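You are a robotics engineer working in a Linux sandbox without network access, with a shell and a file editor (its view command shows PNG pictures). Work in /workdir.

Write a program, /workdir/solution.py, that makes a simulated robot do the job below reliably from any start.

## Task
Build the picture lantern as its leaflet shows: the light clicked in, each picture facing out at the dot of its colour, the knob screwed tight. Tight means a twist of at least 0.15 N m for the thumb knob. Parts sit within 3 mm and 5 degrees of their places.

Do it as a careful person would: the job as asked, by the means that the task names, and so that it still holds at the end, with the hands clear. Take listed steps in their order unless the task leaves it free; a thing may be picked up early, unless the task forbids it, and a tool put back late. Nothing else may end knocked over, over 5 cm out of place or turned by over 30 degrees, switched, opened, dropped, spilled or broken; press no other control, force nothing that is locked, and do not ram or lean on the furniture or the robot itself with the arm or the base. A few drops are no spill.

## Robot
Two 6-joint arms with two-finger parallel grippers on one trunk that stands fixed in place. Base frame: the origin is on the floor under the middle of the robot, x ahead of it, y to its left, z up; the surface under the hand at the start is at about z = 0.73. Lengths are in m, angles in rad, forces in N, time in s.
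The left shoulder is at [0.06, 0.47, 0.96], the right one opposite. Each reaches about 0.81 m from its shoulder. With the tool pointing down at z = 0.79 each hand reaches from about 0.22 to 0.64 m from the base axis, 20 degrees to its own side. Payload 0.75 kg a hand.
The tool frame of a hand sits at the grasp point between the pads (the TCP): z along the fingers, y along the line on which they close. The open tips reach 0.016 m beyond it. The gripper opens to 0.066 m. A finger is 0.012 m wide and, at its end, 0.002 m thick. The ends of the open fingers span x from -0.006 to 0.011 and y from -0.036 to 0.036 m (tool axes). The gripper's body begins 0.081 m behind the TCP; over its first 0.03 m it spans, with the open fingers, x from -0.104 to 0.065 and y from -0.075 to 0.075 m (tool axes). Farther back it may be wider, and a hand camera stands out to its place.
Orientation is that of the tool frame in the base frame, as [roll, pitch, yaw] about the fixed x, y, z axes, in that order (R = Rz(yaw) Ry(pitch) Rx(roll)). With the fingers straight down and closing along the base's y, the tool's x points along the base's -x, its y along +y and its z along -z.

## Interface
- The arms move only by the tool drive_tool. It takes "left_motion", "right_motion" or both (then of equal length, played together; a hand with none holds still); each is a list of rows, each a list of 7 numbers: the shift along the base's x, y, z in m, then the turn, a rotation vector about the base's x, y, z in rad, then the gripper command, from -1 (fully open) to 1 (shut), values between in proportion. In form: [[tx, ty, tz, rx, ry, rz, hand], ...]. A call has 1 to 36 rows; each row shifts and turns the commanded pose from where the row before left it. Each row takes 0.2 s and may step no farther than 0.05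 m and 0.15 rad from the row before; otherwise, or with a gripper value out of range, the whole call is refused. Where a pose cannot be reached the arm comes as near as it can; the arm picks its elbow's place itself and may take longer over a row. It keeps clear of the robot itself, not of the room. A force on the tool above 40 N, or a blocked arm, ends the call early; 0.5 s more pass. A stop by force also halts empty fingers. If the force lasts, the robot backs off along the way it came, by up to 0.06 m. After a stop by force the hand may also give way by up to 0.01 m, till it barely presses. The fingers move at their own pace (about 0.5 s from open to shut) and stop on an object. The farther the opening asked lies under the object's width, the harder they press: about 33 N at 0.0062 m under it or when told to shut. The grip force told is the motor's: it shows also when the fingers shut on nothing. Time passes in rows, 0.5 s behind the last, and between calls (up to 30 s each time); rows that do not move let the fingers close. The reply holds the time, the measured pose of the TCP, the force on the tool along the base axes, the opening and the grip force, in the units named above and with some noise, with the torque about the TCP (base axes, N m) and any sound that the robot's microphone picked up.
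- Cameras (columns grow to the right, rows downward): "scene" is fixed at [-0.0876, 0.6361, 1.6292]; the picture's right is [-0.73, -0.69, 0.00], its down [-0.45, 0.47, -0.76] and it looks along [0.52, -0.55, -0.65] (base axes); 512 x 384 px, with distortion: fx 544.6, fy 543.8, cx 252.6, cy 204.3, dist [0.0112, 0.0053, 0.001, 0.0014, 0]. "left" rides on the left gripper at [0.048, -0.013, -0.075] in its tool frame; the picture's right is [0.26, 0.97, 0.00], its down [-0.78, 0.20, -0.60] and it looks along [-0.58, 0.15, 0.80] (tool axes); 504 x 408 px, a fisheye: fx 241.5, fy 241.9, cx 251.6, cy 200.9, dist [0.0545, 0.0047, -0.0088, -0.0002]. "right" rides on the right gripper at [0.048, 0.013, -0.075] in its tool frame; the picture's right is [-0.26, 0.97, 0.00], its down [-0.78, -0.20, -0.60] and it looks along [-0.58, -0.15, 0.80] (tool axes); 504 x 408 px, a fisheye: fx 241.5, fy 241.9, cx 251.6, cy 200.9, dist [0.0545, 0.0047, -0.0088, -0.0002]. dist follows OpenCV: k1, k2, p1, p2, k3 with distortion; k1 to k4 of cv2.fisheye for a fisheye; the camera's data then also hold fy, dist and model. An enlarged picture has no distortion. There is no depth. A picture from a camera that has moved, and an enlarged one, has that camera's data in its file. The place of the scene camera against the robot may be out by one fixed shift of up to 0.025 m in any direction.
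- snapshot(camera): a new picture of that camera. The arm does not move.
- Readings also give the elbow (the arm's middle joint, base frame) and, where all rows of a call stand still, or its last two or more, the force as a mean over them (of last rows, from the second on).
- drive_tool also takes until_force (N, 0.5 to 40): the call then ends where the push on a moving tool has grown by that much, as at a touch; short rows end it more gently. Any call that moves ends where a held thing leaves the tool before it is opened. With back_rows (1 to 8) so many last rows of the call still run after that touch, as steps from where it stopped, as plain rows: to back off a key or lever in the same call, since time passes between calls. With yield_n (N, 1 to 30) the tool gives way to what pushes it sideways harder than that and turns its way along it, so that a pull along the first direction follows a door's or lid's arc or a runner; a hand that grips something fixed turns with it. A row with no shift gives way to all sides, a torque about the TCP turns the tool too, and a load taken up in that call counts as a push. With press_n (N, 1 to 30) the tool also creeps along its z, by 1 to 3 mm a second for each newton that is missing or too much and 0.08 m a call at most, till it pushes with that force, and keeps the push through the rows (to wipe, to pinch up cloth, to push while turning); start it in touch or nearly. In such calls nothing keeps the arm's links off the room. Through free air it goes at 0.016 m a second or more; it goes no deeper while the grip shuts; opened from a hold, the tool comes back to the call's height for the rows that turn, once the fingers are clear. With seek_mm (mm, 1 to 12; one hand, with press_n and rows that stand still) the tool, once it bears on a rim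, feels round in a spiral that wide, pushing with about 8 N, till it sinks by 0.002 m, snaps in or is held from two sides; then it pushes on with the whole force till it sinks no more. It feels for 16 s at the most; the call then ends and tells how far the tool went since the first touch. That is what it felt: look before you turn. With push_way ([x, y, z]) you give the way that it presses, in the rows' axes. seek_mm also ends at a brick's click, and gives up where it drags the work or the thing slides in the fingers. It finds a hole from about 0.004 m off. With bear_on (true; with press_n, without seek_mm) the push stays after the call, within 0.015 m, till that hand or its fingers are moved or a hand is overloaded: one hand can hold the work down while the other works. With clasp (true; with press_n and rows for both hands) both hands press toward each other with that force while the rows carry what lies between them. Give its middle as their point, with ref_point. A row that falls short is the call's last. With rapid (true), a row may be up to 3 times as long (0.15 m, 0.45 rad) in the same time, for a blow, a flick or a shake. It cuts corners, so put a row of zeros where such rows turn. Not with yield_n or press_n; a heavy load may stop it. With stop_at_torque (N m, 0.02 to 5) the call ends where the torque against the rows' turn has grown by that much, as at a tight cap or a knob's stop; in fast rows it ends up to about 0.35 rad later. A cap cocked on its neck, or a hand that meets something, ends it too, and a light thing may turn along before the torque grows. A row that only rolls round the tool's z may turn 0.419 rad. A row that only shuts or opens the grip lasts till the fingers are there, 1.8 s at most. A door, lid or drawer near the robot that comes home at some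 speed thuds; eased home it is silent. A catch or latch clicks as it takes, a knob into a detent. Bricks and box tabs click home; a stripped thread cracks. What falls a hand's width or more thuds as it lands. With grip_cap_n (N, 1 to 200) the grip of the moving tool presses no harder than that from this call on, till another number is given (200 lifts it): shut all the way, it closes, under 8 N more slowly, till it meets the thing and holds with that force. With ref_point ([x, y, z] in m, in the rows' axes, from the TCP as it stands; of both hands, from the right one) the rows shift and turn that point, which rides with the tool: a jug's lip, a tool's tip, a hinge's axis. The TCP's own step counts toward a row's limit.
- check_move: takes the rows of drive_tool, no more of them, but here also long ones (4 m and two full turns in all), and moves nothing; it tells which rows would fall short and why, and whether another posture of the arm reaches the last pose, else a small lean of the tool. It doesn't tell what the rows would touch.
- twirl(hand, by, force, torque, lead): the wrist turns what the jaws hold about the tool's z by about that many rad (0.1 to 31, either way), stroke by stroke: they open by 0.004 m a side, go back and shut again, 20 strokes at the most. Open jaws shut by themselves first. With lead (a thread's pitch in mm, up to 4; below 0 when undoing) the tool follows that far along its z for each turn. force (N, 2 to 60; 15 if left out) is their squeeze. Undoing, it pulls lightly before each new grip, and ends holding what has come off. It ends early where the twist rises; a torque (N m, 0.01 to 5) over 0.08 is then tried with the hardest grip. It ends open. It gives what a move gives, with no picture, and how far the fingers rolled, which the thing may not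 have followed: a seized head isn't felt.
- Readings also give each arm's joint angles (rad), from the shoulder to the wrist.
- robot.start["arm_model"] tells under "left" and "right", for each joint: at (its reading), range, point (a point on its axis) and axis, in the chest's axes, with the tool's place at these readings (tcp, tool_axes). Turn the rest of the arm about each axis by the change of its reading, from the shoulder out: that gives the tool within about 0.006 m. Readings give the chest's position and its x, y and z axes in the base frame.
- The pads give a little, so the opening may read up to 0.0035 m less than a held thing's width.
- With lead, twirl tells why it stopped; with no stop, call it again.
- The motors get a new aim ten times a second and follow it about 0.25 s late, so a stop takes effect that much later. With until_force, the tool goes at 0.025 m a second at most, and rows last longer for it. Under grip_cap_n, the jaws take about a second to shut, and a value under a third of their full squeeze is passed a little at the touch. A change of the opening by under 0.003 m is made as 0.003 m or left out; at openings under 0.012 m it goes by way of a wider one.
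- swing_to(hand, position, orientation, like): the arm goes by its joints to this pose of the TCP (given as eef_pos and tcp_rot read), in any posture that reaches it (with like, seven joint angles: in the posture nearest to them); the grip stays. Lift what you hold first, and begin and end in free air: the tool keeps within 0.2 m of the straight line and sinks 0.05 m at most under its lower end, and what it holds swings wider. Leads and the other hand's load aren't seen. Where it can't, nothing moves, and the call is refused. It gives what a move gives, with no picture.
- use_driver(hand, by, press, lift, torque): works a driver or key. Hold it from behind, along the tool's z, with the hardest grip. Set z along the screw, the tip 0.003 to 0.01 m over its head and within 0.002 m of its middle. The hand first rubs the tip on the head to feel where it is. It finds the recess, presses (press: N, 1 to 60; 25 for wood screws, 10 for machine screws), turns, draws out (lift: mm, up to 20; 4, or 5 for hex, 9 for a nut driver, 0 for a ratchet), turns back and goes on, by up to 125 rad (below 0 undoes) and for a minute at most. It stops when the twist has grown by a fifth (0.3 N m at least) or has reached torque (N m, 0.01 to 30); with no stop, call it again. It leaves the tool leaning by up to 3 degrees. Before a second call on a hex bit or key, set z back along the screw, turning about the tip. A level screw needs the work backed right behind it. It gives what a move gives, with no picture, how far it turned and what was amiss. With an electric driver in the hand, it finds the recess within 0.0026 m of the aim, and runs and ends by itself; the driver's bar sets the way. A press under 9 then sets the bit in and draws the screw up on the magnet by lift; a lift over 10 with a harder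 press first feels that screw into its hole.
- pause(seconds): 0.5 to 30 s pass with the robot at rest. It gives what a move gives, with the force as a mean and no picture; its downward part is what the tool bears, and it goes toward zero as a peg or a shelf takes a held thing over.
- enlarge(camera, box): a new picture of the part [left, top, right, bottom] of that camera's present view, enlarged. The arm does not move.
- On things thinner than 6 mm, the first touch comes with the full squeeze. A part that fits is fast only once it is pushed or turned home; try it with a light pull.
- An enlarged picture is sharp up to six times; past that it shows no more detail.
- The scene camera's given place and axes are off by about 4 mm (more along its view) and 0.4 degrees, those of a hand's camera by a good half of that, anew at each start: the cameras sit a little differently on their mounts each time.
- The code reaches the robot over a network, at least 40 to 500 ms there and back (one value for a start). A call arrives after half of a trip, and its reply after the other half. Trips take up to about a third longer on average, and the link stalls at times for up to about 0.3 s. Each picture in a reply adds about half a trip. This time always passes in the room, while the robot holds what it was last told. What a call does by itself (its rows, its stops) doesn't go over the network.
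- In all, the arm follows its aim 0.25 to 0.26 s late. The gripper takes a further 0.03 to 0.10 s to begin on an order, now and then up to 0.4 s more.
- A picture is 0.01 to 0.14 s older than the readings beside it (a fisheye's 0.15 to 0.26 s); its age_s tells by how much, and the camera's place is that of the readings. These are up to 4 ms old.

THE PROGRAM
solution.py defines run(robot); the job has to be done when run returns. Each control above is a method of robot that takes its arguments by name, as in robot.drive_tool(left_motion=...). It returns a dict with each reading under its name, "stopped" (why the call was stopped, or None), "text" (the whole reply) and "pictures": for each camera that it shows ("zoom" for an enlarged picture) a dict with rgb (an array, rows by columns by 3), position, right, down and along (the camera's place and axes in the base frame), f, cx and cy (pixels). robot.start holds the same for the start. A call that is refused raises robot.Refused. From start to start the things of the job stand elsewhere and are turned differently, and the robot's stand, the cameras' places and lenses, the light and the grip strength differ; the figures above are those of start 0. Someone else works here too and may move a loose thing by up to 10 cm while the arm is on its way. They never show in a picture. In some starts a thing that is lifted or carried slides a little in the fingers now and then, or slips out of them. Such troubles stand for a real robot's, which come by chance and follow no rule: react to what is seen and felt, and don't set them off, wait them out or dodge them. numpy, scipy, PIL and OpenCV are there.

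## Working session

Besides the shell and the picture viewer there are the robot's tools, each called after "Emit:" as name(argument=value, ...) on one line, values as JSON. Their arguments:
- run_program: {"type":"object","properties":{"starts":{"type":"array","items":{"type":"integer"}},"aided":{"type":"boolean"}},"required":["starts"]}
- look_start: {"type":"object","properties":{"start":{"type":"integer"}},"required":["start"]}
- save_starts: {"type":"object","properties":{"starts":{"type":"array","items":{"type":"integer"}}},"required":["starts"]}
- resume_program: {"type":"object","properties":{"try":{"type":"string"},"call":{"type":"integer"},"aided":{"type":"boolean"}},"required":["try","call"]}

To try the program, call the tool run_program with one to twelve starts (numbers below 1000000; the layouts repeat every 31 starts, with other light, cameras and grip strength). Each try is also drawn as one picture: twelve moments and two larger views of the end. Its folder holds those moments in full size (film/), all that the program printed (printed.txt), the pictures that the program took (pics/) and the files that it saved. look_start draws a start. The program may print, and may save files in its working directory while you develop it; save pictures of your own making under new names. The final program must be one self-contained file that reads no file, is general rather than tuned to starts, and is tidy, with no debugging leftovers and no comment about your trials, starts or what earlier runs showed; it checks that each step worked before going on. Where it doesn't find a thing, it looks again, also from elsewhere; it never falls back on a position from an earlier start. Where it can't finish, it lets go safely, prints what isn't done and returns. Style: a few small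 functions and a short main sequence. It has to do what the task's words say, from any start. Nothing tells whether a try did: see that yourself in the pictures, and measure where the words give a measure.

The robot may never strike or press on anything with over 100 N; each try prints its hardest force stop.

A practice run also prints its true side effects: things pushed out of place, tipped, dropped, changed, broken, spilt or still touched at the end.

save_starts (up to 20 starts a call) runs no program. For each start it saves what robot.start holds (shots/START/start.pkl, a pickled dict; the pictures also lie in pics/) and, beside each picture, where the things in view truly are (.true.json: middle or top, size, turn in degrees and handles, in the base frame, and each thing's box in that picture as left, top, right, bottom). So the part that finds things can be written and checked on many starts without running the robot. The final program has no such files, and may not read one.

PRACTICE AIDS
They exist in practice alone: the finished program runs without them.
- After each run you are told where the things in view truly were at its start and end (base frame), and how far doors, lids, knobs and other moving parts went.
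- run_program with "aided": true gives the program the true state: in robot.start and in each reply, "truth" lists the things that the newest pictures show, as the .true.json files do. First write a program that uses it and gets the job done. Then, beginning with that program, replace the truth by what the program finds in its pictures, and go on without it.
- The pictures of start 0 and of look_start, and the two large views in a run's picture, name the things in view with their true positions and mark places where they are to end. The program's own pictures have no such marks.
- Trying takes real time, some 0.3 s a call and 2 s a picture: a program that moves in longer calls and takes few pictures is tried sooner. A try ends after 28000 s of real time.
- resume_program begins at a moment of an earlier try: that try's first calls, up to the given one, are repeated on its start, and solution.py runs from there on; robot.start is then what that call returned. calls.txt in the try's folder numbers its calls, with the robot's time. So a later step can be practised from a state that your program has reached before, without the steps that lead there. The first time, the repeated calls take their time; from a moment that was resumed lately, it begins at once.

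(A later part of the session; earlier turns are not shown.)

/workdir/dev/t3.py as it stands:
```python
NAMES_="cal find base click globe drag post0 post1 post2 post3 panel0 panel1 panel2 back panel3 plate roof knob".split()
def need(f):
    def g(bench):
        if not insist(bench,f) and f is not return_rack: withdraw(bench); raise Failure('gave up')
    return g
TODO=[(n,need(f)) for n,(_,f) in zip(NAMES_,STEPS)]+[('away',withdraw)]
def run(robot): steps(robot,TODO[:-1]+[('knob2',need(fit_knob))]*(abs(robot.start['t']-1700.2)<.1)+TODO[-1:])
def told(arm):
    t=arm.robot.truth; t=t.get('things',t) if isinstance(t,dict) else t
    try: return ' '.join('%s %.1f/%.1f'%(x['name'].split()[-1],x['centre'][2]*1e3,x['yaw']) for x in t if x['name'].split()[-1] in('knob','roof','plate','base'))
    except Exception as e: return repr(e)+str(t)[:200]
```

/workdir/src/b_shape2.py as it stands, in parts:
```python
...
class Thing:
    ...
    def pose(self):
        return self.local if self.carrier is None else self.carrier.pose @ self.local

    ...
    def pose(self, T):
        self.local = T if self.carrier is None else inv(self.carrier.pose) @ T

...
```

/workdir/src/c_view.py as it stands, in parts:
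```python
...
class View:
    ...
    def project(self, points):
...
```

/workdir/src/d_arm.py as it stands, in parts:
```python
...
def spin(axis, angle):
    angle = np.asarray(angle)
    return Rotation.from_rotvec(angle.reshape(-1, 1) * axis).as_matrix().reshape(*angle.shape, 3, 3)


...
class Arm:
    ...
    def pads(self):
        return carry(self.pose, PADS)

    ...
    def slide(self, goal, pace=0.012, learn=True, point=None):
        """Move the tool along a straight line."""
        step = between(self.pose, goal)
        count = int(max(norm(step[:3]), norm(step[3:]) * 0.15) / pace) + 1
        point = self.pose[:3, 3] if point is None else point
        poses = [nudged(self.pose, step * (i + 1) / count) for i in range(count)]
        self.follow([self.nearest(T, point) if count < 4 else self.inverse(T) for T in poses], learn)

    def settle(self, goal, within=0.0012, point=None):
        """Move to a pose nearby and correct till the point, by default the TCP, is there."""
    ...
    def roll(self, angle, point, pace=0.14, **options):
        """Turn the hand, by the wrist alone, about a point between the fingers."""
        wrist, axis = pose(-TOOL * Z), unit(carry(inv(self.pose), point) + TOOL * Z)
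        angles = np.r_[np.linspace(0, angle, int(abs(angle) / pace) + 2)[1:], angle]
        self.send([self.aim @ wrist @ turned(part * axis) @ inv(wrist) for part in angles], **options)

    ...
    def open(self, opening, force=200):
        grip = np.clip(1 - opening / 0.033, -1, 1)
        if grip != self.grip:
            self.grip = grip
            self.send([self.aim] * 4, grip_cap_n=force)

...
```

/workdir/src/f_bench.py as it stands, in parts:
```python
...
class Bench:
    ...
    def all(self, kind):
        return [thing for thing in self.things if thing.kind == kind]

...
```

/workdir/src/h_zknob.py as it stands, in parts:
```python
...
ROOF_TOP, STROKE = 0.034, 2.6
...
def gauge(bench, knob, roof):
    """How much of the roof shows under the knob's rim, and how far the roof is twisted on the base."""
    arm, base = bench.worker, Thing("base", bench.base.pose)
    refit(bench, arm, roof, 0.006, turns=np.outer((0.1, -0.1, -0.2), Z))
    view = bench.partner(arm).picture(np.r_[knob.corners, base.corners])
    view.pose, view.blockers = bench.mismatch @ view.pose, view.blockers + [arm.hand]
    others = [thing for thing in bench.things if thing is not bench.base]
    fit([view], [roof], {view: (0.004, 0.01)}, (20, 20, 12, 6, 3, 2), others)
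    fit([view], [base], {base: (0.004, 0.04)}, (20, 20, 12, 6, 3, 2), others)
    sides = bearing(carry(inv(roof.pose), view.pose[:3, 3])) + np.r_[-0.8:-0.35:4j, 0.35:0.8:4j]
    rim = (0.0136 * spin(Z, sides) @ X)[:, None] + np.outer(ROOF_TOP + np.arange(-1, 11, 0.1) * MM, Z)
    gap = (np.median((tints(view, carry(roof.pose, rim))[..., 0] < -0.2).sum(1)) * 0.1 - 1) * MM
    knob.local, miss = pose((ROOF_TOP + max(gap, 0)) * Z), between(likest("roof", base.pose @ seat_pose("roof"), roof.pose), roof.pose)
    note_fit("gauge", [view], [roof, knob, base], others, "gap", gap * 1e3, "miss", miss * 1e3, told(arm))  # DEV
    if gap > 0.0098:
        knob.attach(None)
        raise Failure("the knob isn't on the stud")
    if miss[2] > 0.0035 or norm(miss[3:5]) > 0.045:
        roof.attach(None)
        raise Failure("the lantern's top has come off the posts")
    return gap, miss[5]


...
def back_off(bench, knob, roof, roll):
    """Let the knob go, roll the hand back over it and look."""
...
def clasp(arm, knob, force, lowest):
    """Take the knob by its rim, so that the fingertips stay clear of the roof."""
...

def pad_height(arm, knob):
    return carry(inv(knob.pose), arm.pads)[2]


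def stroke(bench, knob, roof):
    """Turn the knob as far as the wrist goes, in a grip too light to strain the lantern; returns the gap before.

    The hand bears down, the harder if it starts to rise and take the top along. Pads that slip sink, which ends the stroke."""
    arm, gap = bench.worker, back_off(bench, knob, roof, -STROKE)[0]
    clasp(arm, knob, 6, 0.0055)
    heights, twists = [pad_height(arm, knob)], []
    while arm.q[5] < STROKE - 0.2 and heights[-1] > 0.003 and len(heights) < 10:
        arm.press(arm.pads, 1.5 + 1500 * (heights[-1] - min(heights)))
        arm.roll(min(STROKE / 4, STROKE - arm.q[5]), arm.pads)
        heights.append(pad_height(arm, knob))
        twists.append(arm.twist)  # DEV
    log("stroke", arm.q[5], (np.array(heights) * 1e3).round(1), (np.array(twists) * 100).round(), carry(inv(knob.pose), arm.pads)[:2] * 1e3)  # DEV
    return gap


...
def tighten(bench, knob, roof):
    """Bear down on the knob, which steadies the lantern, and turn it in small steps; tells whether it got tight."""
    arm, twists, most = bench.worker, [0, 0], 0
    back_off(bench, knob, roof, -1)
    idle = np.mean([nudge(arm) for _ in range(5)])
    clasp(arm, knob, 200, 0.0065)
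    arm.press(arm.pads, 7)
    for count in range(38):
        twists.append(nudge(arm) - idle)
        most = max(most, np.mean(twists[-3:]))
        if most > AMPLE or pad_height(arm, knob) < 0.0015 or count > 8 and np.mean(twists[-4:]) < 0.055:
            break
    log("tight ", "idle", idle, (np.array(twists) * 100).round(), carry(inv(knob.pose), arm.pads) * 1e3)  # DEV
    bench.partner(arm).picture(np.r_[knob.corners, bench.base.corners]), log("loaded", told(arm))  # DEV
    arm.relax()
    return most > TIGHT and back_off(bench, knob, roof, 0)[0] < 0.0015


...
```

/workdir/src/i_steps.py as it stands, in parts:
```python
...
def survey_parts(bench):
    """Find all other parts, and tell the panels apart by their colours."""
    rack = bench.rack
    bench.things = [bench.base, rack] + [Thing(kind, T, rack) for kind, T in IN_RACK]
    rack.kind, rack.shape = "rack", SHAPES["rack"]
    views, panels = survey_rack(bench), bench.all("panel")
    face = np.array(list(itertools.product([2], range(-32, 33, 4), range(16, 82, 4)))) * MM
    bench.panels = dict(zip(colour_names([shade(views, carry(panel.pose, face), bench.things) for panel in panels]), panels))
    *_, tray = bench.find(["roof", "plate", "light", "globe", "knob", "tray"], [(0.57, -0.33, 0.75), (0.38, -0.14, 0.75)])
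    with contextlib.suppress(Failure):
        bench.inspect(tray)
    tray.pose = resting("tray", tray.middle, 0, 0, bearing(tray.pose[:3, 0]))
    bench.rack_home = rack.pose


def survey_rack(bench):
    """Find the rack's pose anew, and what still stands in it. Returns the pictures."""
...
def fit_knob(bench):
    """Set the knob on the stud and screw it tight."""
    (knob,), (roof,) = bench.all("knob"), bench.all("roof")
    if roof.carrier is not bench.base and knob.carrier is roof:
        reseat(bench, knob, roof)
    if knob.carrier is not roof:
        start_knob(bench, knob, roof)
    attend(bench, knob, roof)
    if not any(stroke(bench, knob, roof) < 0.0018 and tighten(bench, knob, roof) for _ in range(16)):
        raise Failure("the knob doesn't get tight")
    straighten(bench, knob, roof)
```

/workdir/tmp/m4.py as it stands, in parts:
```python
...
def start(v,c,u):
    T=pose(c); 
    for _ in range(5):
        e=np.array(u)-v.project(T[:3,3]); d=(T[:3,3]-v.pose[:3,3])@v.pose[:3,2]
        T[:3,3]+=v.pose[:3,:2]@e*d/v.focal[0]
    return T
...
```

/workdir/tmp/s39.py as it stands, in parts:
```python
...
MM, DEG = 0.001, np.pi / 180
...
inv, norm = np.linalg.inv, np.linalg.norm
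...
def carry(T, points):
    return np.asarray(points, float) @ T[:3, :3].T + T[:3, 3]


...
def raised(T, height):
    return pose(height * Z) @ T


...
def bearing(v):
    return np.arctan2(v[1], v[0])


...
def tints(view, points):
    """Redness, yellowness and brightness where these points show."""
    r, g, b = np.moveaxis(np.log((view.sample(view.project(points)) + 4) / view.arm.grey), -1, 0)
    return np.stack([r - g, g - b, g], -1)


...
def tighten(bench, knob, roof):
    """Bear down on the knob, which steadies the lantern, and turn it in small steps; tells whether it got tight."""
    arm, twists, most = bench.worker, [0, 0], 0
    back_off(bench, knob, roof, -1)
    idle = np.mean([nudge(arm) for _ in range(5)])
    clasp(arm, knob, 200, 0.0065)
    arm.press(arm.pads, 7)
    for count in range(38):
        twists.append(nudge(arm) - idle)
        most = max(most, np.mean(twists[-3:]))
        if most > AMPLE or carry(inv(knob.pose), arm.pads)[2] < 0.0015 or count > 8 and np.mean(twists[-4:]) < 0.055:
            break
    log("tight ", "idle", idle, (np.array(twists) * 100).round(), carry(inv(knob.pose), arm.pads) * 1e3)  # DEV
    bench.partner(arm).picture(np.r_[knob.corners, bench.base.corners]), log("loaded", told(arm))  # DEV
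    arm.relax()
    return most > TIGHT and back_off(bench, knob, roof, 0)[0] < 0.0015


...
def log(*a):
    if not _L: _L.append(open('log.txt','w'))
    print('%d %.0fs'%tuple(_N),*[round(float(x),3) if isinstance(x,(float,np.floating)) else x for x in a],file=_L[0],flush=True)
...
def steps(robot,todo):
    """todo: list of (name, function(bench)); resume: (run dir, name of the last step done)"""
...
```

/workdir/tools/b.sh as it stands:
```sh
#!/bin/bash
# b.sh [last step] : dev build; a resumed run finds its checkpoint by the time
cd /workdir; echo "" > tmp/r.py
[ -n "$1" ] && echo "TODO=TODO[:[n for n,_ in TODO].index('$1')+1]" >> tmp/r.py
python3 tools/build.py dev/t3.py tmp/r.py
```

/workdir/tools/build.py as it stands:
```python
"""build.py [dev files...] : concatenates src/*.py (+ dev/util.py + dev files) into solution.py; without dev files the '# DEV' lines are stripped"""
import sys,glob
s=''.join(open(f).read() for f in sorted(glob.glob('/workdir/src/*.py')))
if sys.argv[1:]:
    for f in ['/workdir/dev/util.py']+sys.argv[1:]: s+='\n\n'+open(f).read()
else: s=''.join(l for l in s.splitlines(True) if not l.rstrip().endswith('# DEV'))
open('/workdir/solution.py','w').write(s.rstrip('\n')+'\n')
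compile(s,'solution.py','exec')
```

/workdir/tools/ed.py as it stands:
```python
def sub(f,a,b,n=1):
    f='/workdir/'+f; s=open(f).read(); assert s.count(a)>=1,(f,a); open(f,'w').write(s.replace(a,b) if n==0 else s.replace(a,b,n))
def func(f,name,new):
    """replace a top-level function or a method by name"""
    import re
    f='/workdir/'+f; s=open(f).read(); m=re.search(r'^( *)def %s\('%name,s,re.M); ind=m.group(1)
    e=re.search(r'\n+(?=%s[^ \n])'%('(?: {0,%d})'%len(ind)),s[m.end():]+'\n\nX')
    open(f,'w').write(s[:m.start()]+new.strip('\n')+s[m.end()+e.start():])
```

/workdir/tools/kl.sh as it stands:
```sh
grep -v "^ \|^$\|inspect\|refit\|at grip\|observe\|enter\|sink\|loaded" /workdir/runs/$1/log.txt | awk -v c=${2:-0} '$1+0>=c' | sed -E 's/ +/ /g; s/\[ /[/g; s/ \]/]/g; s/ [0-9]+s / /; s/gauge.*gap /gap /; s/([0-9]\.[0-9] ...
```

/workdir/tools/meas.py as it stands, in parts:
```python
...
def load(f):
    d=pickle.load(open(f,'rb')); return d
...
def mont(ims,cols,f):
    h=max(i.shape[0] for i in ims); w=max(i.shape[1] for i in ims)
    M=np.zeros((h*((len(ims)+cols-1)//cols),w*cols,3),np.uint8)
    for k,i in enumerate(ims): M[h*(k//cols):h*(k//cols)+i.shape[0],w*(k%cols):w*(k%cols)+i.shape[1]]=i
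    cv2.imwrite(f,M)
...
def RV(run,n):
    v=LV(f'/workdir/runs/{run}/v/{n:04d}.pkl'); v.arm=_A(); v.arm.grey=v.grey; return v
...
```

```bash
cd /workdir; cat > tools/gp.py <<'E'
exec(open('/workdir/tools/meas.py').read())
ims=[]
for a in sys.argv[1:]:
    run,k=a.split(':'); f=sorted(glob.glob('/workdir/runs/%s/o/*gauge*.pkl'%run))[int(k)]; d=load(f); T=dict(d['things'])['roof']
    v=RV(run,d['views'][0][0]); v.pose=d['views'][0][1]
    u=v.project(carry(T,[[0,0,.04]]))[0].astype(int); ims.append(cv2.resize(v.rgb[max(0,u[1]-45):u[1]+45,u[0]-45:u[0]+45,::-1].astype(np.uint8),None,fx=3.5,fy=3.5,interpolation=cv2.INTER_CUBIC)[::-1,::-1])
    sides=bearing(carry(inv(T),v.pose[:3,3]))+np.r_[-0.8:-0.35:4j,0.35:0.8:4j]
    rim=(0.0136*spin(Z,sides)@X)[:,None]+np.outer(ROOF_TOP+np.arange(-1,13,1)*MM,Z)
    t=np.median(tints(v,carry(T,rim)),0); print(a); print((t.T*100).round().astype(int))
mont(ims,4,'/workdir/tmp/m.png')
E
python3 tools/gp.py 042_start8:0 042_start8:-1 041_start18:0 041_start8:0
```

```text
042_start8:0
[[ -42  -36  -28  -24  -20  -15  -13   -7    3   13   18   20   22   22]
 [   1    0    1    1    1    1    2    8   27   65  100  109  114  109]
 [ -40  -40  -44  -46  -45  -44  -41  -44  -60  -92 -100 -101 -104  -99]]
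042_start8:-1
[[ -59  -34  -14    0    5    7    8    9   11   12   11   13   22   27]
 [   6   20   55   97  107  108  105  107  108  110  107  120  122  104]
 [ -71  -90 -110 -118 -117 -113 -109 -109 -108 -111 -108 -109  -95  -69]]
041_start18:0
[[-46 -40 -33 -26 -20 -18 -14 -10   2  13  17  18  18  18]
 [  1   1   1   1   1   0   1   5  27  81 106 110 112 111]
 [-36 -40 -44 -46 -47 -45 -40 -38 -57 -85 -89 -89 -90 -90]]
041_start8:0
[[-87 -84 -81 -79 -75 -68 -60 -37   1  18  21  21  21  22]
 [  0   0   0   0   1   1   2  16  52  90 103 104 103 106]
 [-20 -29 -44 -60 -73 -81 -90 -94 -79 -73 -73 -73 -73 -73]]
```

View /workdir/tmp/m.png

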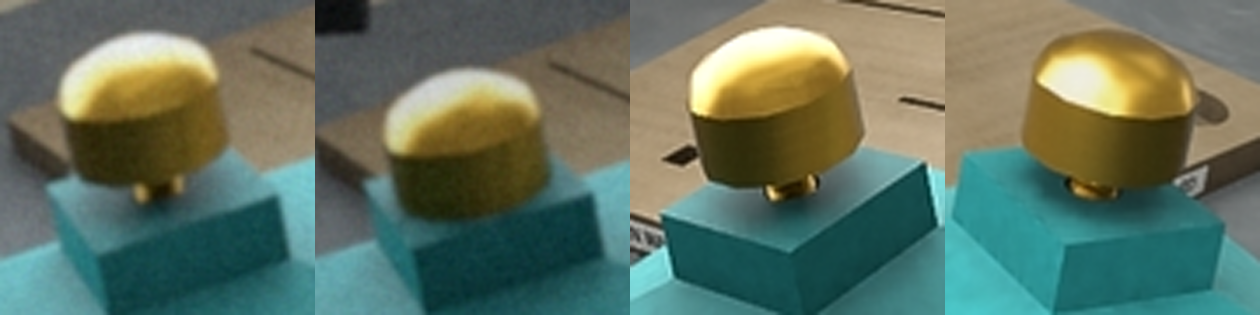

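```bash
cd /workdir; cat > tools/gp2.py <<'E'
exec(open('/workdir/tools/meas.py').read())
for run in sorted(sum([glob.glob('/workdir/runs/%s*'%a) for a in sys.argv[1:]],[])):
    out=[]
    for f in sorted(glob.glob(run+'/o/*gauge*.pkl')):
        d=load(f); T=dict(d['things'])['roof']; v=RV(run.split('/')[-1],d['views'][0][0]); v.pose=d['views'][0][1]
        sides=bearing(carry(inv(T),v.pose[:3,3]))+np.r_[-0.8:-0.35:4j,0.35:0.8:4j]
        rim=(0.0136*spin(Z,sides)@X)[:,None]+np.outer(ROOF_TOP+np.arange(-1,11,.1)*MM,Z)
        out.append('%.1f'%(np.median((tints(v,carry(T,rim))[...,1]<.3).sum(1))*.1-1))
    if out: print(run[14:],*out)
E
python3 tools/gp2.py 039 041 042
```

```text
039_start1 6.6 5.4 4.5 3.5 2.5 1.6 0.9 0.7 0.3 0.2 0.2 0.2
039_start13 7.0 5.8 4.6 3.6 2.7 1.7 0.8 0.2 0.3 0.3 0.3 0.4 0.2 0.3 0.3 0.3
039_start19 6.0 5.0 4.0 2.9 2.1 1.2 0.6 0.5 0.4 0.3 0.4 0.4
039_start2 6.5 5.3 4.2 3.1 2.2 1.2 0.4 0.5 0.2 0.2 0.2
039_start5 6.7 5.6 4.6 3.6 2.6 1.6 0.7 0.1 0.1 0.1 0.1
039_start6 6.6 5.4 4.4 3.3 2.3 1.5 0.7 0.6 0.2 0.2 0.2 0.2 0.2 0.2 0.1
039_start7 6.0 5.0 4.0 4.1 2.8 1.8 1.4 0.5 0.5 0.2 0.2 0.2
041_start10 6.3 5.1 4.1 3.0 2.1 1.0 0.4 -0.0 -0.1 -0.1 -0.1
041_start11 7.2 6.2 5.0 3.9 2.9 2.0
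041_start12 6.8 5.7 4.8 3.6 2.7 1.6 0.9 0.8 0.3 0.3 0.2
041_start14 6.4 5.0 4.0 3.0 2.2 1.0 0.4 0.3 0.1 0.2 0.2
041_start16 6.9 5.8 4.8 3.8 2.8 1.8 1.0 0.2 0.2 0.2 0.2 0.2
041_start18 7.1 5.9 4.6 3.2 2.7 1.7 0.8 0.2 0.2 0.2
041_start3 6.8 5.7 5.3 3.1 2.7
041_start4 5.9 5.2 4.2 3.1 2.0 1.1 0.5 0.4 0.2 0.2 0.2
041_start8 6.6 5.4 4.6 3.5 2.5 1.7 0.8 0.1 0.1 0.1 0.2
041_start9 6.6 5.5 4.6 3.5 2.6 1.6 0.8 0.2 0.2 0.2
042_start8 7.2 6.8 6.4 6.4 6.0 5.6 5.1 4.4 3.6 3.3 3.0 2.8 2.5 2.3 2.2 1.7 1.6 1.5 1.2 1.0 0.9 0.2 0.5 0.5 0.4 0.4
```

```bash
cd /workdir; python3 - <<'E'
import sys; sys.path.insert(0,'tools')
from ed import *
f='src/h_zknob.py'
sub(f,"[..., 0] < -0.2).sum(1))","[..., 1] < 0.3).sum(1))")
sub(f,"back_off(bench, knob, roof, 0)[0] < 0.0015","back_off(bench, knob, roof, 0)[0] < 0.001")
sub('src/i_steps.py',"stroke(bench, knob, roof) < 0.0018","stroke(bench, knob, roof) < 0.0013")
func(f,'pad_height','''def twiddle(arm, knob):
    """Turn the knob in a grip too light to strain the lantern, but only till the hand strays or starts to lift it."""
    clasp(arm, knob, 6, 0.0055)
    track = [arm.pads]
    while arm.q[5] < STROKE - 0.1 and len(track) < 14:
        arm.roll(min(0.43, STROKE - arm.q[5]), arm.pads)
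        track.append(arm.pads)
        if arm.pads[2] > np.min(track, 0)[2] + 0.001 or norm(arm.pads - track[0]) > 0.004:
            break
    log("twiddle", arm.q[5], ((np.array(track) - track[0])[:, 2] * 1e3).round(1), (arm.pads - track[0])[:2] * 1e3, arm.twist)  # DEV
''')
func(f,'stroke','''def stroke(bench, knob, roof):
    """Turn the knob as far as the wrist goes; returns the gap before."""
    arm, gap = bench.worker, back_off(bench, knob, roof, -STROKE)[0]
    for _ in range(6):
        if arm.q[5] < STROKE - 1:
            twiddle(arm, knob)
    return gap
''')
sub(f,"pad_height(arm, knob) < 0.0015 or","carry(inv(knob.pose), arm.pads)[2] < 0.0015 or")
s=open('dev/t3.py').read()
s=s.replace("def run(robot): steps(robot,TODO[:-1]+[('knob2',need(fit_knob))]*(abs(robot.start['t']-1700.2)<.1)+TODO[-1:])","""def spoil(bench):
    (knob,),(roof,)=bench.all('knob'),bench.all('roof'); arm=bench.worker
    clasp(arm,knob,15,.0045); T=arm.pose; arm.slide(raised(T,.014),.004); arm.settle(pose([.004,.004,.013])@T); arm.slide(pose([.004,.004,.006])@T,.003,False); arm.open(.066)
    arm.slide(raised(arm.pose,.04))
SPOIL=os.path.exists('/workdir/tmp/spoil')
def run(robot): steps(robot,TODO[:-1]+[('spoil',spoil),('knob2',need(fit_knob))]*SPOIL+TODO[-1:])""")
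open('dev/t3.py','w').write(s)
E
touch tmp/spoil; bash tools/b.sh; timeout 550 python3 tools/mock.py 3 2>&1 | tail -5
```

```text
trouble: the knob isn't on the stud
trouble: the knob isn't on the stud
trouble: the knob isn't on the stud
FAILED in knob Failure('gave up')
   calls 667 pics 280 t 1208 cpu 9
```

Emit:
resume_program(try="041_start8", call=891)

```text
start 8: the program ran to its end; ended at 2231 s after 669 calls; force stops 0; side effects: none; picture: runs/044_start8/film.png
truly, at the start (base frame, m): lantern base middle [0.534, 0.051, 0.743], turned -19.0 degrees; corner post middle [0.49, 0.375, 0.79], turned -90.0 degrees; corner post middle [0.49, 0.315, 0.79], turned -90.0 degrees; corner post middle [0.49, 0.255, 0.79], turned -90.0 degrees; corner post middle [0.49, 0.195, 0.79], turned -90.0 degrees; blue picture panel middle [0.633, 0.345, 0.779], turned -90.0 degrees; orange picture panel middle [0.56, 0.345, 0.779], turned -90.0 degrees; green picture panel middle [0.56, 0.225, 0.779], turned -90.0 degrees; purple picture panel middle [0.633, 0.225, 0.779], turned -90.0 degrees; light globe middle [0.415, -0.083, 0.751], turned 59.0 degrees; ceiling plate middle [0.561, -0.196, 0.772], turned 87.0 degrees; lantern roof middle [0.662, -0.401, 0.762], turned -30.0 degrees; light module middle [0.49, -0.335, 0.752], turned 180.0 degrees; thumb knob middle [0.434, -0.174, 0.746], turned 79.0 degrees; lantern wall board middle [0.56, 0.285, 0.738], turned -90.0 degrees; lantern roof board middle [0.56, -0.245, 0.738], turned -90.0 degrees
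truly, at the end (base frame, m): lantern base middle [0.293, 0.032, 0.743], turned -18.0 degrees; corner post middle [0.351, 0.062, 0.799], turned -108.0 degrees; corner post middle [0.323, -0.026, 0.799], turned -108.0 degrees; corner post middle [0.235, 0.002, 0.799], turned 162.0 degrees; blue picture panel middle [0.279, -0.012, 0.8], turned -18.0 degrees; ceiling plate middle [0.293, 0.032, 0.871], turned 163.0 degrees; lantern roof middle [0.293, 0.032, 0.871], turned 70.0 degrees; thumb knob middle [0.293, 0.032, 0.897], turned -13.0 degrees; lantern wall board middle [0.545, 0.304, 0.738], turned -97.0 degrees; lantern roof board middle [0.56, -0.245, 0.738], turned -90.0 degrees; yellow t-shirt middle [0.434, -0.728, 0.768], its own corners (two of the hem, then the upper outer ends) [[0.418, -0.748, 0.735], [0.427, -0.697, 0.736], [0.398, -0.644, 0.735], [0.485, -0.774, 0.735]], the middle of its top edge [0.43, -0.702, 0.804], 18% lying open; press basket middle [0.43, -0.72, 0.757], turned -90.0 degrees
resume (0.2999999999999545, -41, '041_start8', 'roof')
trouble: the lantern's top has come off the posts
trouble: stopped in row 4 (left hand): the held thing left the tool; the commanded pose is now the measured one
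done
```

```bash
cd /workdir; bash tools/kl.sh 044_start8 0 140 | grep -v "clasp\|align" | sed 's/miss \[\(.*\) \(.*\) \(.*\) .* .* \(.*\)\]/m \1 \2 \3 tw \4/'; grep -c clasp runs/044_start8/log.txt; grep -n "knob" tools/mock.py | head
```

```text
898 plan knob right 42.0 tilt 42.07
908 shut 26.1 30.0 [1.3 0.3 1.1 4.5 -2.3 -4.2]
936 on stud [0.0 0.0 7.5 19.6 -6.3 6.7]
952 gap 7.1 m 0.6 0.5 1.3 tw 13.2 
969 twiddle 2.5 [0 -0 0.1 0.1 0.1 -0.1 0.1 -0.1 -0.3 -0.2 -0 -0 -0.1] [-0.8 0.3] 0.111
975 gap 5.9 m -0.0 1.0 1.3 tw -1.2 
992 twiddle 2.5 [0 0.3 0.1 0.2 0 -0.1 0 -0.1 -0.2 -0.2 -0.3 -0.3 -0.4] [-0.3 0.9] 0.119
998 gap 4.8 m 0.2 1.1 1.1 tw -5.1 
1018 twiddle 2.5 [0 -0.2 0.1 -0.3 -0.3 -0.3 -0.5 -0.5 -0.6 -0.5 -0.4 -0.5 -0.8] [-0.3 0.2] 0.119
1024 gap 3.7 m 0.0 0.8 1.2 tw -2.9 
1047 twiddle 2.5 [0 0.1 0 0.4 0.3 0 -0.1 -0 -0.2 -0.2 -0.2 0 0.2] [0.3 0.7] 0.119
1053 gap 2.5 m -0.0 0.9 1.2 tw -9.4 
1070 twiddle 2.5 [0 0.1 0.1 -0 -0.1 -0.2 -0 -0 0.1 -0.1 -0.4 -0.3 -0.2] [0.2 -0.3] 0.121
1076 gap 1.6 m 0.1 0.3 1.3 tw -74.8 
1096 twiddle 2.5 [0 0 -0.2 -0.1 -0.2 -0.1 -0.2 -0.2 -0.5 -0.5 -0.6 -0.4 -0.5] [-0.2 -0.1] 0.129
1102 gap 0.9 m -0 0.0 1.3 tw -71.8 
1119 twiddle 2.5 [0 -0.1 -0.1 -0.2 -0.1 -0.3 -0.2 -0.3 -0.4 -0.3 -0.5 -0.5 -0.4] [0.5 0.7] 0.141
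1124 gap 0.3 m -0.0 0.3 1.2 tw -76.1 
1150 tight idle 0.0 [0 0 -7 5 9 11 12 12 11 21 23 21 29 26 36] [0.4 -1.8 2.5]
1157 gap 0.2 m -0 0.4 1.1 tw -74.2 
1160 gap 0.2 m -0.0 0.3 1.2 tw -73.8 
1174 gap 0.2 m -0.3 0.4 1.2 tw -51.1 
1174 CHECKPOINT knob 1174
1194 CHECKPOINT spoil 1194
1202 gap 0.3 m 2.5 3.8 8.9 tw -52.3 
1202 RETRY Failure("the lantern's top has come off the posts") 
1238 rubbed [0.0 -1.5 6.3 0.0 -0.2 -16.2]
1240 rubbed [0.6 -1.2 4.8 3.1 -0.1 -20.1]
1244 seated? [-0.4 -0.3 2.1 0.0 0.5 -75.0]
1249 released [-0.2 -0.0 1.3 -1.9 -1.5 -67.6]
1259 gap 0.2 m 0.0 0.3 1.5 tw -66.4 
1292 STOPPED stopped in row 4 (left hand): the held thing left the tool; the commanded pose is now the measured one
1292 RETRY Failure('stopped in row 4 (left hand): the held thing left the tool; the commanded pose is now the measured one') 
1304 gap 0.2 m 0.1 0.2 1.3 tw -53.0 
1312 twiddle -1.3 [0 0.4 0.8 1.6] [-1.7 -0.9] 0.078
1321 twiddle -0.4 [0 0.7 1.8] [-0.0 1.5] 0.13
1335 twiddle 2.5 [0 -0.1 -0.3 -0.3 -0.3 -0.3 -1 -2.5] [1.5 -1.2] 0.14
1340 gap 0.3 m -0.2 0.6 1.3 tw -64.3 
1360 tight idle 0.0 [0 0 2 3 0 1 0 -7 -14] [1.8 -0.9 1.1]
1367 gap 0.2 m -0.0 0.1 1.4 tw -43.2 
1376 twiddle -1.2 [0 0.5 0.4 1.2] [-3.2 -0.8] 0.07
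1386 twiddle -0.8 [0 1.3] [-0.2 1.3] 0.111
1396 twiddle -0.0 [0 0.6 1.2] [0.5 0.9] 0.121
1410 twiddle 2.5 [0 0.7 0.6 0.9 0.8 0.9 0.2] [3.2 -0.8] 0.12
1415 gap 0.3 m -0.3 -0.1 1.4 tw -78.4 
1452 tight idle 0.0 [0 0 4 3 -0 -0 1 -6 -15 -15] [1.9 -2.1 1.3]
1459 gap 0.3 m -0.1 0.5 1.4 tw -50.9 
1470 twiddle -1.3 [0 0.2 0.5 1.7] [-1.0 0.0] 0.12
1482 twiddle -0.0 [0 0.1 0.2 1.7] [0.4 2.3] 0.08
1494 twiddle 2.5 [0 0.3 0.9 0.9 1 -0.5 -0.7] [2.5 -1.1] 0.109
1499 gap 0.3 m -0.2 0.0 1.4 tw -77.3 
1532 tight idle 0.0 [0 0 1 1 2 -1 -1 2 8 11 14 16 27 27 20 11 11 19 32 36] [0.9 -3.1 2.5]
1539 gap 0.2 m -0.2 -0.1 1.4 tw -72.9 
1542 gap 0.2 m -0.0 0.1 1.2 tw -71.7 
1556 gap 0.2 m -0.1 -0.0 1.5 tw -45.7 
1556 CHECKPOINT knob2 1556
1560 CHECKPOINT away 1560
32
3:NAMES={'lantern base':'base','light globe':'globe','ceiling plate':'plate','lantern roof':'roof','light module':'light','thumb knob':'knob'}
```

```bash
cd /workdir; grep -A1 "tight " runs/044_start8/log.txt | grep -v "^--\|loaded" | cut -c1-60; awk '$1>=1276 && $1<=1292' runs/044_start8/log.txt | cut -c1-100; cat > tools/mt.py <<'E'
import sys,numpy as np
run,name,a,b=sys.argv[1:5]
D=np.array([[float(x) for x in l.split()[1:]] for l in open(f'/workdir/runs/{run}/moves.txt') if l.startswith(name)])
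f=lambda v,s=1e3:' '.join('%4.0f'%x for x in v*s)
for p,d in zip(D,D[1:]):
    if int(a)<=d[0]<=int(b): print(int(d[0]),'dq',f(d[7:13]-p[7:13]),'| E',f(d[1:7]-d[7:13]),'| F',f(d[13:16],1),'| M',f(d[16:19],100),'| w %.1f %.0f'%(d[19]*1e3,d[20]))
E
python3 tools/mt.py 044_start8 left 1341 1360; python3 tools/mt.py 044_start8 left 1133 1150
```

```text
1150 1673s tight  idle 0.078 [ 0.  0. -7.  5.  9. 11. 12. 12
1360 1961s tight  idle 0.067 [  0.   0.   2.   3.   0.   1. 
1452 2089s tight  idle 0.082 [  0.   0.   4.   3.  -0.  -0. 
1532 2196s tight  idle 0.083 [ 0.  0.  1.  1.  2. -1. -1.  2
1276 1838s clasp [-1.66  0.28  5.26] 27.4
1284 1850s clasp [-0.69  1.01  8.09] 27.4
1292 1863s STOPPED stopped in row 4 (left hand): the held thing left the tool; the commanded pose is
1292 1863s RETRY Failure('stopped in row 4 (left hand): the held thing left the tool; the commanded 
1341 dq    0    0   -1    1    1   19 | E   -3  -34    6   11   -4  -21 | F    3   -4   -0 | M   -8    2    8 | w 65.9 0
1342 dq    1   -1    1   -4   -3   37 | E   -4  -34    5   15   -2  -23 | F    2   -7    1 | M    4   -3    6 | w 65.9 0
1343 dq   -1   -1    1    3    1   32 | E   -3  -33    4   11   -3  -19 | F    2   -4    0 | M   -8   -2    6 | w 65.9 0
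1344 dq    1    0   -0   -4   -2   40 | E   -4  -33    4   14   -2  -24 | F    3   -6    1 | M    4    0    8 | w 65.9 0
1345 dq    0   -0    0    1    1   34 | E   -4  -33    4   13   -3  -23 | F    2   -3   -0 | M   -7   -1    5 | w 65.9 0
1346 dq    6   11   87  -27  -86    1 | E   -3  -11    3   11   -1  -31 | F    1   -1    2 | M    8    0   -1 | w 65.9 0
1347 dq   -5    6   -3   23    4   -2 | E  -12  -16    6   15   -7  -37 | F   -0    1    2 | M    7    5   -4 | w 65.9 0
1348 dq   -0  -10    2   -0   -4   -7 | E  -12  -39    4   15   -5  -35 | F    3   -6   -0 | M    0    0   -5 | w 65.9 0
1349 dq    0   10    4   -0   -5    0 | E  -12  -12    0   15   -3  -34 | F   -0    3    1 | M   -7   -1   -3 | w 65.9 0
1350 dq   -1    1   -3    1    4   -1 | E   -6  -27   -5   13   -5  -30 | F   -2    3   -2 | M    2   -4    2 | w 65.9 0
1351 dq    0    1   -2   -3    1    1 | E   -6  -27   -2   16   -7  -31 | F   -1    1   -0 | M   11    2    3 | w 27.2 28
1352 dq    0   -1    1    0   -0    0 | E   -7  -25   -9   13   -1  -31 | F   -2    5   -1 | M   -4   -6    3 | w 27.2 28
1353 dq    0    1   -1    1    1   -0 | E   -7   10   18   13   -3  -31 | F   -0    0   14 | M   -9    2   -4 | w 27.2 28
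1354 dq    0    1    2   -1   -2   25 | E   -8    9   16   13   -1  -20 | F    1    0   13 | M   -4    3    9 | w 27.0 28
1355 dq    0    1    2   -1   -2   43 | E   -8    8   14   13    0  -28 | F    0   -0   12 | M    3   -3   10 | w 27.0 28
1356 dq    0    2   -1   -1    1   32 | E   -9    5   16   14   -1  -24 | F   -1   -0   13 | M    3    2    7 | w 27.0 28
1357 dq    0    3   -2   -2    2   41 | E   -9    2   18   15   -4  -30 | F   -0    1   11 | M  -10   -8    8 | w 26.9 27
1358 dq   -0   -0    2    0   -1   32 | E   -9    2   16   15   -3  -27 | F   -1    1   10 | M   -4   -8    7 | w 26.6 26
1359 dq   -0    1   -0   -1   -1   31 | E   -9    1   16   15   -2  -22 | F    2   -2   12 | M    5    8    0 | w 26.4 25
1360 dq    0    1    0   -1    1   42 | E   -9    0   16   15   -4  -30 | F    1   -3   11 | M    3    5   -7 | w 25.9 25
1133 dq    2   -4    1   -4    4   12 | E    1  -39    8   -7  -15  -15 | F    2   -3   -0 | M   -3    1    1 | w 65.9 0
1134 dq    1    0   -1   -2   -2    1 | E   -4  -26    2   -3  -14  -19 | F   -1   -1    0 | M    0    4   -4 | w 65.9 0
1135 dq    0   -1    1   -2   -1   -1 | E   -4  -25    1   -1  -13  -18 | F   -1    1   -1 | M   -5   -6    5 | w 26.7 30
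1136 dq   -1    0   -1    1    2   -1 | E   -3  -26    1   -6  -19  -17 | F   -3    5   -0 | M   -6  -12    2 | w 26.7 30
1137 dq    0    2   -1    1    1   -0 | E   -3    8   26   -6  -17  -18 | F   -2    3   14 | M   -9    5   -8 | w 26.7 30
1138 dq    1    1    2   -1   -4   27 | E   -4    8   25   -6  -14  -10 | F    1   -3   15 | M    7    9    1 | w 26.7 30
1139 dq    0    1    0   -1    0   31 | E   -5    7   24   -5  -14   -5 | F    1   -2   14 | M   11    6   13 | w 26.6 31
1140 dq    0    0    1   -3   -1   37 | E   -5    7   24   -3  -13   -7 | F    1   -1   14 | M    9   -1   17 | w 26.6 30
1141 dq    0   -2    6    0   -7   34 | E   -5    8   18   -4   -6   -6 | F    2   -3   15 | M    5    8   19 | w 26.4 30
1142 dq    0    1   -2   -1    5   36 | E   -6    7   20   -4  -12   -7 | F    0   -1   11 | M    7    8   20 | w 26.4 30
1143 dq   -1   -1    2    2   -5   28 | E   -5    8   18   -6   -7    1 | F    2   -2   14 | M    4    9   20 | w 26.4 30
1144 dq    0   -0    1   -3    0   41 | E   -5    8   17   -3   -8   -5 | F   -2    2   12 | M   -5   -4   19 | w 26.4 30
1145 dq    0    1   -1   -1   -2   29 | E   -5    7   18   -3   -6    1 | F    2   -3   13 | M    2    9   29 | w 26.4 30
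1146 dq    0   -0    1   -1    1   39 | E   -6    8   17   -3   -7   -3 | F    0   -0   12 | M    3    8   31 | w 26.4 30
1147 dq   -0    1    1    2    2   35 | E   -5    7   16   -6  -10   -3 | F    0    0   11 | M   13    6   29 | w 25.9 30
1148 dq    0    0    0   -1   -1   28 | E   -6    7   16   -6   -9    4 | F   -1    2   11 | M   -2    4   37 | w 25.8 31
1149 dq    0   -0    0   -1   -1   35 | E   -6    7   16   -6   -9    4 | F   -2    1   11 | M    1   -2   34 | w 25.8 30
1150 dq    0    1   -2   -0    2   30 | E   -6    6   17   -6  -11    8 | F   -2    2   11 | M    1   -7   44 | w 25.8 30
```

```bash
cd /workdir; rm tmp/spoil; python3 - <<'E'
import sys; sys.path.insert(0,'tools')
from ed import *
f='src/h_zknob.py'
sub(f,'''    while arm.q[5] < STROKE - 0.1 and len(track) < 14:
        arm.roll(min(0.43, STROKE - arm.q[5]), arm.pads)
        track.append(arm.pads)
        if arm.pads[2] > np.min(track, 0)[2] + 0.001 or norm(arm.pads - track[0]) > 0.004:
            break
''','''    with contextlib.suppress(Failure):
        while arm.q[5] < STROKE - 0.1 and len(track) < 14:
            arm.roll(min(0.43, STROKE - arm.q[5]), arm.pads)
            track.append(arm.pads)
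            if arm.pads[2] > np.min(track, 0)[2] + 0.001 or norm(arm.pads - track[0]) > 0.004:
                break
''')
E
cat tools/mock.py | cut -c1-220
```

```text
"""mock.py start... : runs solution.py on a kinematic stand-in (no physics, no vision) to catch errors and unreachable plans"""
import sys,pickle,json,glob,os,time,numpy as np
NAMES={'lantern base':'base','light globe':'globe','ceiling plate':'plate','lantern roof':'roof','light module':'light','thumb knob':'knob'}
def go(start):
    S={'__name__':'sol'}; exec(compile(open('/workdir/solution.py').read(),'solution.py','exec'),S); globals().update({k:v for k,v in S.items() if not k.startswith('__')})
    os.makedirs(f'/workdir/tmp/mock{start}',exist_ok=True); os.chdir(f'/workdir/tmp/mock{start}')
    st=pickle.load(open(f'/workdir/shots/{start}/start.pkl','rb')); tr={}
    for f in glob.glob(f'/workdir/shots/{start}/pics/*.true.json'):
        for t in json.load(open(f))['things']: tr[t['name']]=t
    truth={}
    for n,k in NAMES.items():
        t=tr[n]; a=t['tilt']*DEG; T=resting(k,np.array(t['centre']),a,start*1.3,(t['yaw']*DEG if a<1 else 0),t['foot_top_z'][0]); truth[k]=T
    c=np.array(tr['orange picture panel']['centre']); y=(tr['orange picture panel']['yaw']+90)*DEG
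    truth['kit']=pose([c[0]+0.06*np.sin(y),c[1]-0.06*np.cos(y),TABLE],rot(y*Z)); truth['rack']=truth['kit']; truth['tray']=pose([truth['kit'][0,3],truth['kit'][1,3]-0.53,TABLE])
    class R:
        Refused=ValueError; start=st; calls=0; pics=0; t=0
        def __init__(s): s.a={n:Arm(s,n) for n in('left','right')}; s.T={n:a.read for n,a in s.a.items()}; s.w={n:.066 for n in s.a}; s.expect=0
        def reply(s):
            d={'stopped':None,'text':'','t':s.t}; s.calls+=1
            for n,a in s.a.items():
                q=a.inverse(s.T[n]); assert a.ease(s.T[n])>-0.12,('limit',n,q)
                d.update({n+'_eef_pos':s.T[n][:3,3],n+'_tcp_rot':Rotation.from_matrix(s.T[n][:3,:3]).as_euler('xyz'),n+'_width':s.w[n],n+'_finger_force':30,n+'_ft_force':[0]*3,n+'_moment':[0,0,0.5*(s.w[n]==s.expect)],
                  n+'_joint angles':np.insert(q*([-1,1,1,-1,1,-1] if n=='left' else 1),2,0)})
            return d
        def drive_tool(s,**k):
            for n in s.a:
                for r in k.get(n+'_motion',[]):
                    assert np.isfinite(r).all(); s.T[n]=nudged(s.T[n],np.array(r[:6])); s.w[n]=0.033*(1-r[6]) if r[6]<1 else s.expect; s.t+=.2
            s.t+=.7; return s.reply()
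        def twirl(s,**k): d=s.reply(); d['text']='tight'; return d
        def pause(s,**k): return s.reply()
        def snapshot(s,camera,**k):
            s.pics+=1; p=dict(st['pictures'][camera]); C=s.T[camera]@s.a[camera].mount; p.update(position=C[:3,3],right=C[:3,0],down=C[:3,1],along=C[:3,2]); return {'pictures':{camera:p,'zoom':p}}
        enlarge=snapshot
    rb=R()
    def fit_(views,things,*a,**k):
        for t in things: t.quality=1
    def locate_(views,thing,guesses,*a,**k):
        t=Thing(thing.kind,guesses[0],shape=thing.shape); t.quality=1; return [t]
    def spot_(self,arm,view,kind):
        t=Thing(kind,truth[kind]); t.quality=1; return t if view.shows(t.corners).mean()>.6 and norm(t.middle-view.pose[:3,3])<.5 else None
    jo=S['jaw_opening']
    def jo_(kind): rb.expect=KINDS[kind].width*MM; return jo(kind)
    S.update(paint_share=lambda *a:1,fit=fit_,locate=locate_,quality=lambda *a,**k:1,exposure=lambda *a:1,jaw_opening=jo_,DEAD_BAND=0*DEAD_BAND,STIFFNESS=STIFFNESS*30,calibrate=lambda *a:True,note_picture=lambda arm,v:se
    S['Bench'].spot=spot_; S['Bench'].likeliest=lambda self,thing,views,others: locate_(views,thing,[thing.pose])[0]
    t0=time.time(); print('start',start,end=': '); S['run'](rb); print('   calls',rb.calls,'pics',rb.pics,'t',round(rb.t),'cpu',round(time.time()-t0))
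for a in sys.argv[1:]: go(int(a))
```

```bash
cd /workdir; python3 - <<'E'
s=open('tools/mock.py').read()
s=s.replace("    S['Bench'].spot=spot_;","    ti=S['tints']; S['tints']=lambda v,p: np.ones(p.shape) if p.shape==(8,120,3) else ti(v,p)\n    S['Bench'].spot=spot_;")
open('tools/mock.py','w').write(s)
E
bash tools/b.sh; timeout 560 python3 tools/mock.py 3 7 14 18 2>&1 | tail -12
```

```text
start 3: done
   calls 574 pics 215 t 1016 cpu 6
start 7: done
   calls 606 pics 224 t 1111 cpu 8
start 14: done
   calls 660 pics 241 t 1236 cpu 22
start 18: done
   calls 640 pics 238 t 1184 cpu 7
```

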